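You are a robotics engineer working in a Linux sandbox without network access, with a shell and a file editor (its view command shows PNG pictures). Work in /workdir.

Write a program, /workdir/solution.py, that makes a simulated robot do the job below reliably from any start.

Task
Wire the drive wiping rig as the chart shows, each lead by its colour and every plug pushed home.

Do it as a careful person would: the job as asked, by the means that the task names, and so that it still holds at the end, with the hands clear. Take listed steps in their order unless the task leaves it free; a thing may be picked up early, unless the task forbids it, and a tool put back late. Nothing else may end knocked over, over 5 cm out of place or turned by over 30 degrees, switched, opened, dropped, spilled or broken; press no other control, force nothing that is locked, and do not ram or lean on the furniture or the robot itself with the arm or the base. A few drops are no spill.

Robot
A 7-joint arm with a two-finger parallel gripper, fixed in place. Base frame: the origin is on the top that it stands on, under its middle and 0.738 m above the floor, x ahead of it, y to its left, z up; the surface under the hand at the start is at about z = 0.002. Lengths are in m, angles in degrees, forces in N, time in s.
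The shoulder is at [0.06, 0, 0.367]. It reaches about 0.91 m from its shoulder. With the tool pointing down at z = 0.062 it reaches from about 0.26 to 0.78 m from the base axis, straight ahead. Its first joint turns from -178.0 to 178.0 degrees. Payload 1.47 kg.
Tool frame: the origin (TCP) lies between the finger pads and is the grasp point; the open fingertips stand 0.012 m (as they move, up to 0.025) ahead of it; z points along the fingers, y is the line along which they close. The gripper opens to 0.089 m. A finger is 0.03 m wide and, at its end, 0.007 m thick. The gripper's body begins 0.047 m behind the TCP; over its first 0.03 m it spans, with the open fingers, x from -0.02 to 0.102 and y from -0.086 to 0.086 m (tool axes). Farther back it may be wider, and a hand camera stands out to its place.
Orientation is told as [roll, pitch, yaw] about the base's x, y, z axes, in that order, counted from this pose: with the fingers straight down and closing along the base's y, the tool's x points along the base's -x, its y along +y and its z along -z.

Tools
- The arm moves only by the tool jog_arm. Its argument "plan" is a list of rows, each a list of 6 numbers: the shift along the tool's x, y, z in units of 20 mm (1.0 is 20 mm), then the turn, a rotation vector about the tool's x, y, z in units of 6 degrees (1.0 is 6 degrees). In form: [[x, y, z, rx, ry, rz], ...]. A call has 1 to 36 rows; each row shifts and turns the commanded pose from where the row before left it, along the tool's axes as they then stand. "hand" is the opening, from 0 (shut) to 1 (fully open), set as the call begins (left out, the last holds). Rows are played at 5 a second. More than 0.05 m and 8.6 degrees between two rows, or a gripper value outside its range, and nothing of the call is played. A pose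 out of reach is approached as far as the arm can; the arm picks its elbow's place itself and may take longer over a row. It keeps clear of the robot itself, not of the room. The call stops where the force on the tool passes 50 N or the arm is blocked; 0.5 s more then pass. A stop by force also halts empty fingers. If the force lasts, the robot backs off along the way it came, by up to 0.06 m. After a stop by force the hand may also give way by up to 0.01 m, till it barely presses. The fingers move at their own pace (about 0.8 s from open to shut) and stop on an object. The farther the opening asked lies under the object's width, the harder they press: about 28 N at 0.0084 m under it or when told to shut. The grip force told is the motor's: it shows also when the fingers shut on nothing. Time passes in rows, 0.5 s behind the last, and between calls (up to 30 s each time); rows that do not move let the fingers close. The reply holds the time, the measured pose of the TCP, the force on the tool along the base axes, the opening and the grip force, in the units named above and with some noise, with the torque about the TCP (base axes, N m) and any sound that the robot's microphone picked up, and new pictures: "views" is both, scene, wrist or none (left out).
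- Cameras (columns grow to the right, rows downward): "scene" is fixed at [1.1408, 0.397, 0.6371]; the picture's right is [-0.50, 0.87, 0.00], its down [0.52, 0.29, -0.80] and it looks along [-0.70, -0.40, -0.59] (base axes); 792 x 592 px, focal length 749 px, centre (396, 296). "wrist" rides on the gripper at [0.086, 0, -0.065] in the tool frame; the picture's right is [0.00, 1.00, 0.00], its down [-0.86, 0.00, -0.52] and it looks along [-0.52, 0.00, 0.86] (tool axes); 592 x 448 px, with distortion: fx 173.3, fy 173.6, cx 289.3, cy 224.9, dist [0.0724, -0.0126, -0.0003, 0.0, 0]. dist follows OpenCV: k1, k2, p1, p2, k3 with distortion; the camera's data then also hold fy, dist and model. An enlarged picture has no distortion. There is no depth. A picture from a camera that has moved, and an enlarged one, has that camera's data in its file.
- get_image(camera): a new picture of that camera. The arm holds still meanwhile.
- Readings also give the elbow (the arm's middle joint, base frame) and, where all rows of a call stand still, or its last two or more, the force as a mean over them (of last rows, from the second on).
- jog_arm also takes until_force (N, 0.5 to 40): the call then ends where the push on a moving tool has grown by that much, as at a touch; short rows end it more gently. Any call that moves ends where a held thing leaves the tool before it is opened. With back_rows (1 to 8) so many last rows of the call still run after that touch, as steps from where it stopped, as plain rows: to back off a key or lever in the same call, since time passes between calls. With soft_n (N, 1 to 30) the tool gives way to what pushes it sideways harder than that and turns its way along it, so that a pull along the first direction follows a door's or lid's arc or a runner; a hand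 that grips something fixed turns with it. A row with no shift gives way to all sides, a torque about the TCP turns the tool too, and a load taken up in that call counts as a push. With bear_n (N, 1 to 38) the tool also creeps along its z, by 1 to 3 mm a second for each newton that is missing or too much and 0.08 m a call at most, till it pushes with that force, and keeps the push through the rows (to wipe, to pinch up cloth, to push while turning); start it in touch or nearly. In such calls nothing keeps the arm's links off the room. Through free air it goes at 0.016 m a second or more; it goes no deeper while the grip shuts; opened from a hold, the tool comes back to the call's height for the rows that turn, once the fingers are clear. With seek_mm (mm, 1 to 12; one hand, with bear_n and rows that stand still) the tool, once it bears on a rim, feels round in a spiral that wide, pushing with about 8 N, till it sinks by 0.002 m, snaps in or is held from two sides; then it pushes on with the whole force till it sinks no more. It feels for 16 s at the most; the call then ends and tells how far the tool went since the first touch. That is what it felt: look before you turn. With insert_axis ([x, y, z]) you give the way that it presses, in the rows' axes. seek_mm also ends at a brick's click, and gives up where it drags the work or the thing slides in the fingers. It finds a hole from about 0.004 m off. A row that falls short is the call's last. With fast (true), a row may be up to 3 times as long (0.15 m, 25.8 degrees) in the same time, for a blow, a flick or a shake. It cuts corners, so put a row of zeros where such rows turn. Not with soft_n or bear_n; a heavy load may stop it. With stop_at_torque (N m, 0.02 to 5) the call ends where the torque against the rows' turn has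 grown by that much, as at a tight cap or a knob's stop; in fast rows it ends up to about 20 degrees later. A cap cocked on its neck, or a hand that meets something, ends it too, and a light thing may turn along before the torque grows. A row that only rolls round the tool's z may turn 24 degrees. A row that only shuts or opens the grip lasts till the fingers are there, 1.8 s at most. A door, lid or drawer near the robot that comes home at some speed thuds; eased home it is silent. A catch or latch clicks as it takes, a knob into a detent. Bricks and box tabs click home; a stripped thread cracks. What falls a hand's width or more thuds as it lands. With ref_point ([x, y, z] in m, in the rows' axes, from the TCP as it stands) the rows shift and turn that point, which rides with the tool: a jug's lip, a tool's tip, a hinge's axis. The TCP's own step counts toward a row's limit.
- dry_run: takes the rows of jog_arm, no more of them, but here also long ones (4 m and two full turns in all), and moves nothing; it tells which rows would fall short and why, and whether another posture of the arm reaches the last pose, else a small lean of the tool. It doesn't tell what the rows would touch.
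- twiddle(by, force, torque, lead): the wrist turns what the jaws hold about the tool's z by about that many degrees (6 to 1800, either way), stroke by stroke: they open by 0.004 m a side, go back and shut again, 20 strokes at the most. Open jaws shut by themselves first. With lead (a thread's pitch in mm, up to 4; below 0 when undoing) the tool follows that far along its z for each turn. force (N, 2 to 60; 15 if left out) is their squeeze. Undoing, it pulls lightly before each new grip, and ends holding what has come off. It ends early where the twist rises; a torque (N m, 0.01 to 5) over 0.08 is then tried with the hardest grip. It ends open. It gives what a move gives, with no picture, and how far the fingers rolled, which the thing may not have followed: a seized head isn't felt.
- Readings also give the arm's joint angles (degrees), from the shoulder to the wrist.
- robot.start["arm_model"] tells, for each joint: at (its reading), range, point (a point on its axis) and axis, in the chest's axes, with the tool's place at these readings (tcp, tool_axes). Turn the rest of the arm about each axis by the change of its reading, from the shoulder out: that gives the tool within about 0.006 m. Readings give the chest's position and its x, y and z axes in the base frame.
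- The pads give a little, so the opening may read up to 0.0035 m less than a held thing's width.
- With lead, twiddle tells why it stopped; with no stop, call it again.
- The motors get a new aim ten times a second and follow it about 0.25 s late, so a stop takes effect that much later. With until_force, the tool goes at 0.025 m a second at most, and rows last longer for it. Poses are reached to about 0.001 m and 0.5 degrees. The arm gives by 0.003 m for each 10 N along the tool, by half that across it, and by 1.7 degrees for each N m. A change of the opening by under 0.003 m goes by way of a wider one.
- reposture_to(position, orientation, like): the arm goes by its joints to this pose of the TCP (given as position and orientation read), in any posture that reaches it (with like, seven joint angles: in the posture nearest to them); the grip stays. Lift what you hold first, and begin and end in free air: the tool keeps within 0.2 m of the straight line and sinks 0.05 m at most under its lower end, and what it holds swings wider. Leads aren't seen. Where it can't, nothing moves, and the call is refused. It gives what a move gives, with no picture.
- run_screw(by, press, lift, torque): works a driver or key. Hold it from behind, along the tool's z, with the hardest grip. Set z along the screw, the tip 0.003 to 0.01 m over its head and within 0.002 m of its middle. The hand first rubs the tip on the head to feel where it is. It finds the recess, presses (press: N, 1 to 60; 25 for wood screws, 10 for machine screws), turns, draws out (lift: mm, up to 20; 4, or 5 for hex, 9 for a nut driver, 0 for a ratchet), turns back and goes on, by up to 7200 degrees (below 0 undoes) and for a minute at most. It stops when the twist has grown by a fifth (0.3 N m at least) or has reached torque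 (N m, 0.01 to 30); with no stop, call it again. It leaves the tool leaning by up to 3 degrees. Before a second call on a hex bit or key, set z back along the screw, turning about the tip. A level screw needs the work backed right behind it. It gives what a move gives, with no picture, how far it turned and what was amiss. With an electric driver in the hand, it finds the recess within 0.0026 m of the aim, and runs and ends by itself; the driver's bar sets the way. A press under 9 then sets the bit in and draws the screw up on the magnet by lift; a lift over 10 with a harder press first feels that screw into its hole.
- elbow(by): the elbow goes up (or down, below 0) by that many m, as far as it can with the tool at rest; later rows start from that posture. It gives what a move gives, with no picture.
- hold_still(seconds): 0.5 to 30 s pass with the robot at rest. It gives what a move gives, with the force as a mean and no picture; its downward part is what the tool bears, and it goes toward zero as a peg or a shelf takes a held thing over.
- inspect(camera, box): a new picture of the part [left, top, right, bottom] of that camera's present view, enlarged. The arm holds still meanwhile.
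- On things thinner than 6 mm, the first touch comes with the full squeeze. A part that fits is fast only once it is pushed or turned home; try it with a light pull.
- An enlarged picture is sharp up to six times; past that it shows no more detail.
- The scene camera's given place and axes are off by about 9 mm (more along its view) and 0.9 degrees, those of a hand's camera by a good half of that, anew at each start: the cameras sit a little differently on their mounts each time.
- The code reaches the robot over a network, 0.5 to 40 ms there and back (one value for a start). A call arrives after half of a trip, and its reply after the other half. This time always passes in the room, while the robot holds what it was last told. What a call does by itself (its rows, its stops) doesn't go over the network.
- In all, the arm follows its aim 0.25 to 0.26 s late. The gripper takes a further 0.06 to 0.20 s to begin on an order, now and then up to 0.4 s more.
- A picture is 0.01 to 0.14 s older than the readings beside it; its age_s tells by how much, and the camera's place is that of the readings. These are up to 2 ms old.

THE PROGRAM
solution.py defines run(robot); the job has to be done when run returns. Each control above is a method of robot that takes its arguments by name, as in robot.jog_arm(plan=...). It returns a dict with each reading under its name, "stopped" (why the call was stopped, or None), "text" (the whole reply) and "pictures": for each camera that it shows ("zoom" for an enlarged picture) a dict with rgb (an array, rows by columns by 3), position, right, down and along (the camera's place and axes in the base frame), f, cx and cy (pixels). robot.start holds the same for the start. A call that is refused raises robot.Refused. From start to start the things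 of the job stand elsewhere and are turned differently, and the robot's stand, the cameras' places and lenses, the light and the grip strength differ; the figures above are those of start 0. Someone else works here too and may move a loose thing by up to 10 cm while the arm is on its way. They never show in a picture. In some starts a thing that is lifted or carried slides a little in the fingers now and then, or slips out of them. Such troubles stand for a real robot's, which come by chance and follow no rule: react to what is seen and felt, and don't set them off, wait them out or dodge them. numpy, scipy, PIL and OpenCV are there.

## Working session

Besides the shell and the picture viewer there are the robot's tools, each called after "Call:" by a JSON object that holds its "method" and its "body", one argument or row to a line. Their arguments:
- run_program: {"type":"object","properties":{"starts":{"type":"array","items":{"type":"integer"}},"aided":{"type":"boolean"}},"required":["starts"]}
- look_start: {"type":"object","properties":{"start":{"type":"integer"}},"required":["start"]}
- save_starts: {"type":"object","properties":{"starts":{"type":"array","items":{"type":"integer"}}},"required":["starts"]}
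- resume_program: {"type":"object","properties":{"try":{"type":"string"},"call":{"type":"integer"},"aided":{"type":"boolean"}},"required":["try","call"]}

Start 0 reads:
t: 0.0
position: [0.4415, -0.145, 0.3416]
orientation: [0.0, 0.0, 0.0]
contact_force: [-1.3, -0.2, -0.3]
moment: [-0.01, 0.0, 0.01]
finger_gap: 0.0887
gripper_force: 0.0
joint angles: [-59.0, -15.1, 35.1, 127.3, 9.5, 65.5, 151.2]
elbow: [0.0661, 0.0438, 0.6612]
chest position: [-0.0001, 0.0, 0.3671]
chest axes: [[1.0, 0.0, 0.0], [0.0, 1.0, 0.0], [0.0, 0.0, 1.0]]
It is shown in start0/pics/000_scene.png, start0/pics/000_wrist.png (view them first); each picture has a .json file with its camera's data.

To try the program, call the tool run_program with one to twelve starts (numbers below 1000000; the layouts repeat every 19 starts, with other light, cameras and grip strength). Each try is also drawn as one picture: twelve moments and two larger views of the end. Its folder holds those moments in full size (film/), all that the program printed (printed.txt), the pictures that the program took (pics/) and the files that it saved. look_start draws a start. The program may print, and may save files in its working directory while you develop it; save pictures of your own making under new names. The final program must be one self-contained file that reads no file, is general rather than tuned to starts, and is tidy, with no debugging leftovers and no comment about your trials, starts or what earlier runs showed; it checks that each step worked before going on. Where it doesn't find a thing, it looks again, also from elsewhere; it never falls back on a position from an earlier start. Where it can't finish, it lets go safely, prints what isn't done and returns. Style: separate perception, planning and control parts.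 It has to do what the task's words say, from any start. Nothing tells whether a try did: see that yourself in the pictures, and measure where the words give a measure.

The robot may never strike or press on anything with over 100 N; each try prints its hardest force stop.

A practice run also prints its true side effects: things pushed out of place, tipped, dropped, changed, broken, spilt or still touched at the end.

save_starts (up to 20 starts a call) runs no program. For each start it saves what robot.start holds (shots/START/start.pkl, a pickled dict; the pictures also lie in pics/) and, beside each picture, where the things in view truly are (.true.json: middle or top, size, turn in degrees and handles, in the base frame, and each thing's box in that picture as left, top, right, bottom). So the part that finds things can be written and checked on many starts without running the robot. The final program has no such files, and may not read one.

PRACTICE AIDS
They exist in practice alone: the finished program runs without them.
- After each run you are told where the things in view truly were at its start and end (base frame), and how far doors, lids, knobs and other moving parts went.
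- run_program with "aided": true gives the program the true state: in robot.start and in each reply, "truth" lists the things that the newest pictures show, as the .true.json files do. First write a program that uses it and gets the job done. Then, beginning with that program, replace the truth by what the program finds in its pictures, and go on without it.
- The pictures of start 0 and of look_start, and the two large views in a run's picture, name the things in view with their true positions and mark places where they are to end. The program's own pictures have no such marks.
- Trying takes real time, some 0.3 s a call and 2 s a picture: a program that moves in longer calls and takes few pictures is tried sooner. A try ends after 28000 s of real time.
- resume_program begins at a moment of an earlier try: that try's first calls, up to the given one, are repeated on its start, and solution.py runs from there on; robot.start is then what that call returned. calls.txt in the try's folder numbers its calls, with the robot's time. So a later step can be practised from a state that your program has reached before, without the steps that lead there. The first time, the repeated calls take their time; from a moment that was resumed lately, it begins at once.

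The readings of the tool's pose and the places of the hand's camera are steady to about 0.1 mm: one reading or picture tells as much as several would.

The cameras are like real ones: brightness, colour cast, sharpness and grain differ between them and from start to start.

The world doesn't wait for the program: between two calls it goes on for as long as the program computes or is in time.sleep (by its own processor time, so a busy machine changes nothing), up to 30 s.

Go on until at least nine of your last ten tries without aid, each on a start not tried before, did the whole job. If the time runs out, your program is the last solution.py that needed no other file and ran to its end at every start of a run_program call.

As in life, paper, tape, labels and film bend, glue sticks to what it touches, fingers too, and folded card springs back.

```bash
cd /workdir && ls -laR . | head -50 && cat start0/pics/*.json && nproc && python3 -c "import cv2, numpy, scipy; print(cv2.__version__, numpy.__version__, scipy.__version__)"
```

```text
.:
total 16
drwxr-xr-x  4 agent agent 4096 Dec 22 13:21 .
drwxr-xr-x 22 root  root  4096 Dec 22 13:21 ..
drwxr-xr-x  2 agent agent 4096 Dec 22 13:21 pics
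drwxr-xr-x  3 agent agent 4096 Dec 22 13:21 start0

./pics:
total 8
drwxr-xr-x 2 agent agent 4096 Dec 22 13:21 .
drwxr-xr-x 4 agent agent 4096 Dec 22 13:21 ..

./start0:
total 12
drwxr-xr-x 3 agent agent 4096 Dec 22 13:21 .
drwxr-xr-x 4 agent agent 4096 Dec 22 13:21 ..
drwxr-xr-x 2 agent agent 4096 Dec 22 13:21 pics

./start0/pics:
total 1092
drwxr-xr-x 2 agent agent   4096 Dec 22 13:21 .
drwxr-xr-x 3 agent agent   4096 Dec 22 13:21 ..
-rw-r--r-- 1 agent agent    197 Jan  1  1970 000_scene.json
-rw-r--r-- 1 agent agent 722610 Jan  1  1970 000_scene.png
-rw-r--r-- 1 agent agent    270 Jan  1  1970 000_wrist.json
-rw-r--r-- 1 agent agent 373662 Jan  1  1970 000_wrist.png
{"position": [1.1408, 0.397, 0.6371], "right": [-0.4951, 0.8689, 0.0], "down": [0.5157, 0.2939, -0.8048], "along": [-0.6992, -0.3984, -0.5936], "f": 748.9, "cx": 396.0, "cy": 296.0, "age_s": 0.069}{"position": [0.3548, -0.1439, 0.405], "right": [-0.0005, 1.0, 0.0012], "down": [0.8566, -0.0002, 0.516], "along": [0.516, 0.0013, -0.8566], "f": 173.3, "cx": 289.3, "cy": 224.9, "fy": 173.6, "dist": [0.0724, -0.0126, -0.0003, 0.0, 0], "model": "radial", "age_s": 0.016}2
4.12.0 2.3.5 1.16.1
```

View /workdir/start0/pics/000_scene.png

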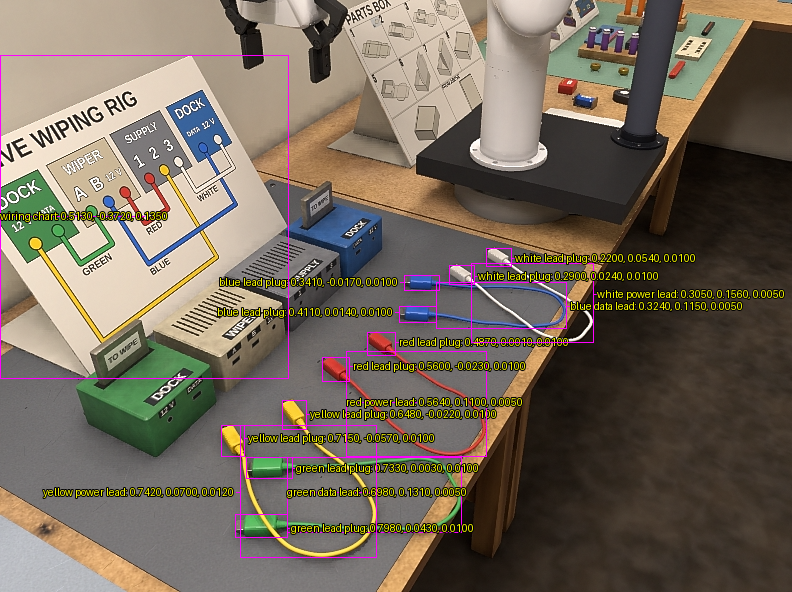

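View /workdir/start0/pics/000_wrist.png

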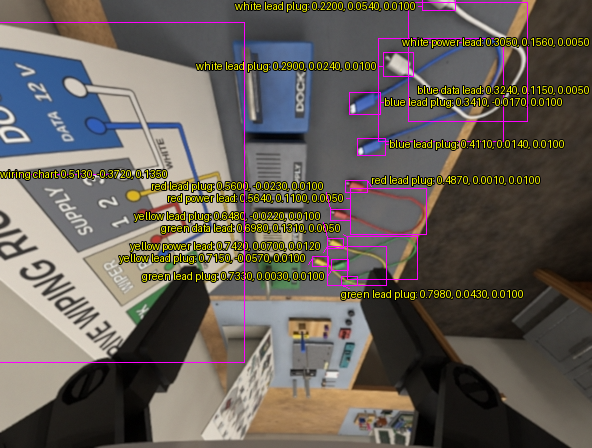

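Call:
{"method": "save_starts", "body": {
  "starts": [0,1,2,3,4,5,6,7,8,9,10,11,12,13,14,15,16,17,18]
}}

```text
shots/0: start.pkl, pics/000_scene.true.json, pics/000_wrist.true.json
shots/1: start.pkl, pics/000_scene.true.json, pics/000_wrist.true.json
shots/2: start.pkl, pics/000_scene.true.json, pics/000_wrist.true.json
shots/3: start.pkl, pics/000_scene.true.json, pics/000_wrist.true.json
shots/4: start.pkl, pics/000_scene.true.json, pics/000_wrist.true.json
shots/5: start.pkl, pics/000_scene.true.json, pics/000_wrist.true.json
shots/6: start.pkl, pics/000_scene.true.json, pics/000_wrist.true.json
shots/7: start.pkl, pics/000_scene.true.json, pics/000_wrist.true.json
shots/8: start.pkl, pics/000_scene.true.json, pics/000_wrist.true.json
shots/9: start.pkl, pics/000_scene.true.json, pics/000_wrist.true.json
shots/10: start.pkl, pics/000_scene.true.json, pics/000_wrist.true.json
shots/11: start.pkl, pics/000_scene.true.json, pics/000_wrist.true.json
shots/12: start.pkl, pics/000_scene.true.json, pics/000_wrist.true.json
shots/13: start.pkl, pics/000_scene.true.json, pics/000_wrist.true.json
shots/14: start.pkl, pics/000_scene.true.json, pics/000_wrist.true.json
shots/15: start.pkl, pics/000_scene.true.json, pics/000_wrist.true.json
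shots/16: start.pkl, pics/000_scene.true.json, pics/000_wrist.true.json
shots/17: start.pkl, pics/000_scene.true.json, pics/000_wrist.true.json
shots/18: start.pkl, pics/000_scene.true.json, pics/000_wrist.true.json
```

```bash
cd /workdir && ls -R shots/0 && python3 -c "
import json,pickle
print(json.dumps(json.load(open('shots/0/pics/000_scene.true.json'))))
s=pickle.load(open('shots/0/start.pkl','rb'))
for k,v in s.items():
    if k!='pictures': print(k,':',v)
for k,v in s['pictures'].items():
    print(k,{a:(b if a!='rgb' else b.shape) for a,b in v.items()})
"
```

```text
shots/0:
pics
start.pkl

shots/0/pics:
000_scene.json
000_scene.png
000_scene.true.json
000_wrist.json
000_wrist.png
000_wrist.true.json
{"time_s": 0.0, "things": [{"name": "green data lead", "centre": [0.698, 0.131, 0.005], "corners": [[0.687, 0.206, 0.004], [0.631, 0.163, 0.004], [0.718, 0.027, 0.01], [0.782, 0.067, 0.01]], "top_z": 0.01, "box": [287, 457, 461, 532]}, {"name": "green lead plug", "centre": [0.798, 0.043, 0.01], "size": [0.018, 0.015, 0.041], "yaw": -148.0, "tilt": 90, "foot_top_z": [0.002, 0.017], "box": [235, 514, 287, 537]}, {"name": "green lead plug", "centre": [0.733, 0.003, 0.01], "size": [0.018, 0.015, 0.041], "yaw": -148.0, "tilt": 90, "foot_top_z": [0.002, 0.017], "box": [246, 457, 292, 478]}, {"name": "yellow power lead", "centre": [0.742, 0.07, 0.012], "corners": [[0.737, 0.143, 0.008], [0.662, 0.004, 0.01], [0.729, -0.032, 0.01], [0.802, 0.106, 0.013]], "top_z": 0.02, "box": [240, 425, 376, 557]}, {"name": "yellow lead plug", "centre": [0.715, -0.057, 0.01], "size": [0.015, 0.015, 0.042], "yaw": 152.0, "tilt": 90, "foot_top_z": [0.002, 0.017], "box": [221, 425, 244, 456]}, {"name": "yellow lead plug", "centre": [0.648, -0.022, 0.01], "size": [0.015, 0.015, 0.042], "yaw":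 152.0, "tilt": 90, "foot_top_z": [0.002, 0.017], "box": [282, 400, 306, 429]}, {"name": "red power lead", "centre": [0.564, 0.11, 0.005], "corners": [[0.556, 0.184, 0.004], [0.496, 0.028, 0.01], [0.569, 0.005, 0.01], [0.612, 0.17, 0.004]], "top_z": 0.01, "box": [346, 351, 486, 456]}, {"name": "red lead plug", "centre": [0.56, -0.023, 0.01], "size": [0.015, 0.015, 0.042], "yaw": 162.0, "tilt": 90, "foot_top_z": [0.002, 0.017], "box": [322, 357, 349, 381]}, {"name": "red lead plug", "centre": [0.487, 0.001, 0.01], "size": [0.015, 0.015, 0.042], "yaw": 162.0, "tilt": 90, "foot_top_z": [0.002, 0.017], "box": [367, 332, 395, 355]}, {"name": "blue data lead", "centre": [0.324, 0.115, 0.005], "corners": [[0.326, 0.192, 0.004], [0.268, 0.165, 0.004], [0.33, 0.009, 0.01], [0.399, 0.04, 0.01]], "top_z": 0.01, "box": [436, 282, 566, 328]}, {"name": "blue lead plug", "centre": [0.411, 0.014, 0.01], "size": [0.018, 0.015, 0.041], "yaw": -156.0, "tilt": 90, "foot_top_z": [0.002, 0.017], "box": [399, 306, 436, 322]}, {"name": "blue lead plug", "centre": [0.341, -0.017, 0.01], "size": [0.018, 0.015, 0.041], "yaw": -156.0, "tilt": 90, "foot_top_z": [0.002, 0.017], "box": [404, 275, 439, 290]}, {"name": "white power lead", "centre": [0.305, 0.156, 0.005], "corners": [[0.294, 0.229, 0.0], [0.231, 0.08, 0.01], [0.301, 0.05, 0.01], [0.36, 0.207, 0.004]], "top_z": 0.01, "box": [471, 263, 593, 342]}, {"name": "white lead plug", "centre": [0.29, 0.024, 0.01], "size": [0.015, 0.015, 0.042], "yaw": 157.0, "tilt": 90, "foot_top_z": [0.002, 0.017], "box": [449, 265, 474, 284]}, {"name": "white lead plug", "centre": [0.22, 0.054, 0.01], "size": [0.015, 0.015, 0.042], "yaw": 157.0, "tilt": 90, "foot_top_z": [0.002, 0.017], "box": [486, 248, 511, 266]}, {"name": "wiring chart", "centre": [0.513, -0.372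, 0.135], "size": [0.42, 0.193, 0.265], "yaw": -179.0, "tilt": 0, "foot_top_z": [0.002, 0.267], "box": [0, 55, 288, 378]}]}
stopped : None
text : t: 0.0
position: [0.4415, -0.145, 0.3416]
orientation: [0.0, 0.0, 0.0]
contact_force: [-1.3, -0.2, -0.3]
moment: [-0.01, 0.0, 0.01]
finger_gap: 0.0887
gripper_force: 0.0
joint angles: [-59.0, -15.1, 35.1, 127.3, 9.5, 65.5, 151.2]
elbow: [0.0661, 0.0438, 0.6612]
chest position: [-0.0001, 0.0, 0.3671]
chest axes: [[1.0, 0.0, 0.0], [0.0, 1.0, 0.0], [0.0, 0.0, 1.0]]
t : 0.0
position : [0.4415, -0.145, 0.3416]
orientation : [0.0, 0.0, 0.0]
contact_force : [-1.3, -0.2, -0.3]
moment : [-0.01, 0.0, 0.01]
finger_gap : 0.0887
gripper_force : 0.0
joint angles : [-59.0, -15.1, 35.1, 127.3, 9.5, 65.5, 151.2]
elbow : [0.0661, 0.0438, 0.6612]
chest position : [-0.0001, 0.0, 0.3671]
chest axes : [[1.0, 0.0, 0.0], [0.0, 1.0, 0.0], [0.0, 0.0, 1.0]]
arm_model : {'at': [-59.0, -15.13, 35.15, 127.29, 9.49, 65.51, 151.24], 'range': [[-175.0, 175.0], [-116.0, 118.0], [-175.0, 175.0], [-3.0, 181.0], [-175.0, 175.0], [-95.0, 178.0], [-175.0, 175.0]], 'point': [[0.06, 0.0, 0.0], [0.06, 0.0, 0.0], [0.0206, 0.0656, 0.2829], [0.0679, 0.0456, 0.2941], [0.3749, -0.1085, 0.2214], [0.3749, -0.1085, 0.2214], [0.4415, -0.145, 0.1244]], 'axis': [[0.0, 0.0, 1.0], [0.8572, 0.515, 0.0], [-0.1344, 0.2237, 0.9653], [0.4147, 0.8975, -0.1502], [0.7974, -0.438, -0.4151], [0.4813, 0.8766, -0.0003], [-0.0007, 0.0001, -1.0]], 'slides': [False, False, False, False, False, False, False], 'tcp': [0.4414, -0.145, -0.0254], 'tool_axes': [[-1.0, 0.0001, 0.0007], [0.0001, 1.0, 0.0001], [-0.0007, 0.0001, -1.0]]}
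scene {'position': array([1.1408, 0.397 , 0.6371]), 'right': array([-0.4951,  0.8689,  0.    ]), 'down': array([ 0.5157,  0.2939, -0.8048]), 'along': array([-0.6992, -0.3984, -0.5936]), 'f': 748.9, 'cx': 396.0, 'cy': 296.0, 'age_s': 0.069, 'rgb': (592, 792, 3)}
wrist {'position': array([ 0.3548, -0.1439,  0.405 ]), 'right': array([-5.0e-04,  1.0e+00,  1.2e-03]), 'down': array([ 8.566e-01, -2.000e-04,  5.160e-01]), 'along': array([ 0.516 ,  0.0013, -0.8566]), 'f': 173.3, 'cx': 289.3, 'cy': 224.9, 'fy': 173.6, 'dist': array([ 0.0724, -0.0126, -0.0003,  0.    ,  0.    ]), 'model': 'radial', 'age_s': 0.016, 'rgb': (448, 592, 3)}
```

View /workdir/shots/0/pics/000_scene.png

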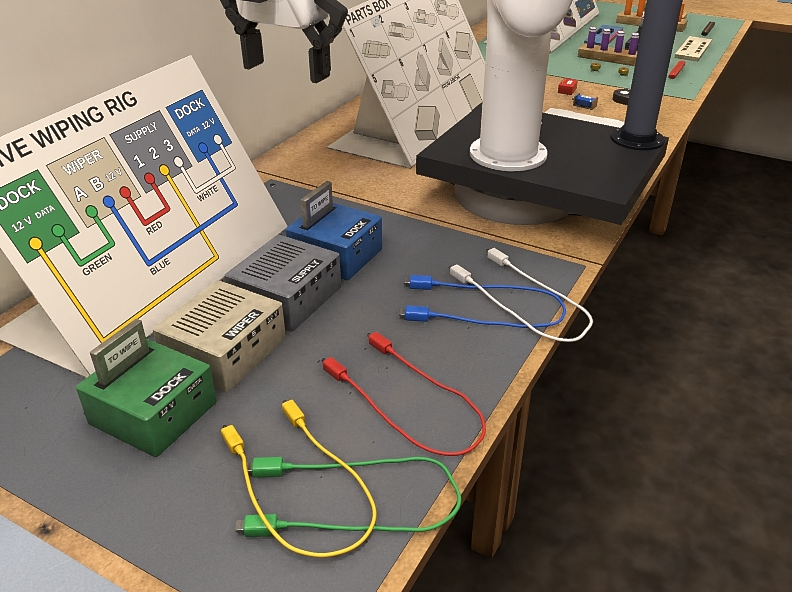

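```bash
cd /workdir && mkdir -p v && python3 -c "
from PIL import Image
for g in range(5):
    im=Image.new('RGB',(792*2,592*2))
    for i in range(4):
        k=1+g*4+i
        if k<19: im.paste(Image.open(f'shots/{k}/pics/000_scene.png'),((i%2)*792,(i//2)*592))
    im.save(f'v/m{g}.jpg',quality=92)
"
```

```text
(no output)
```

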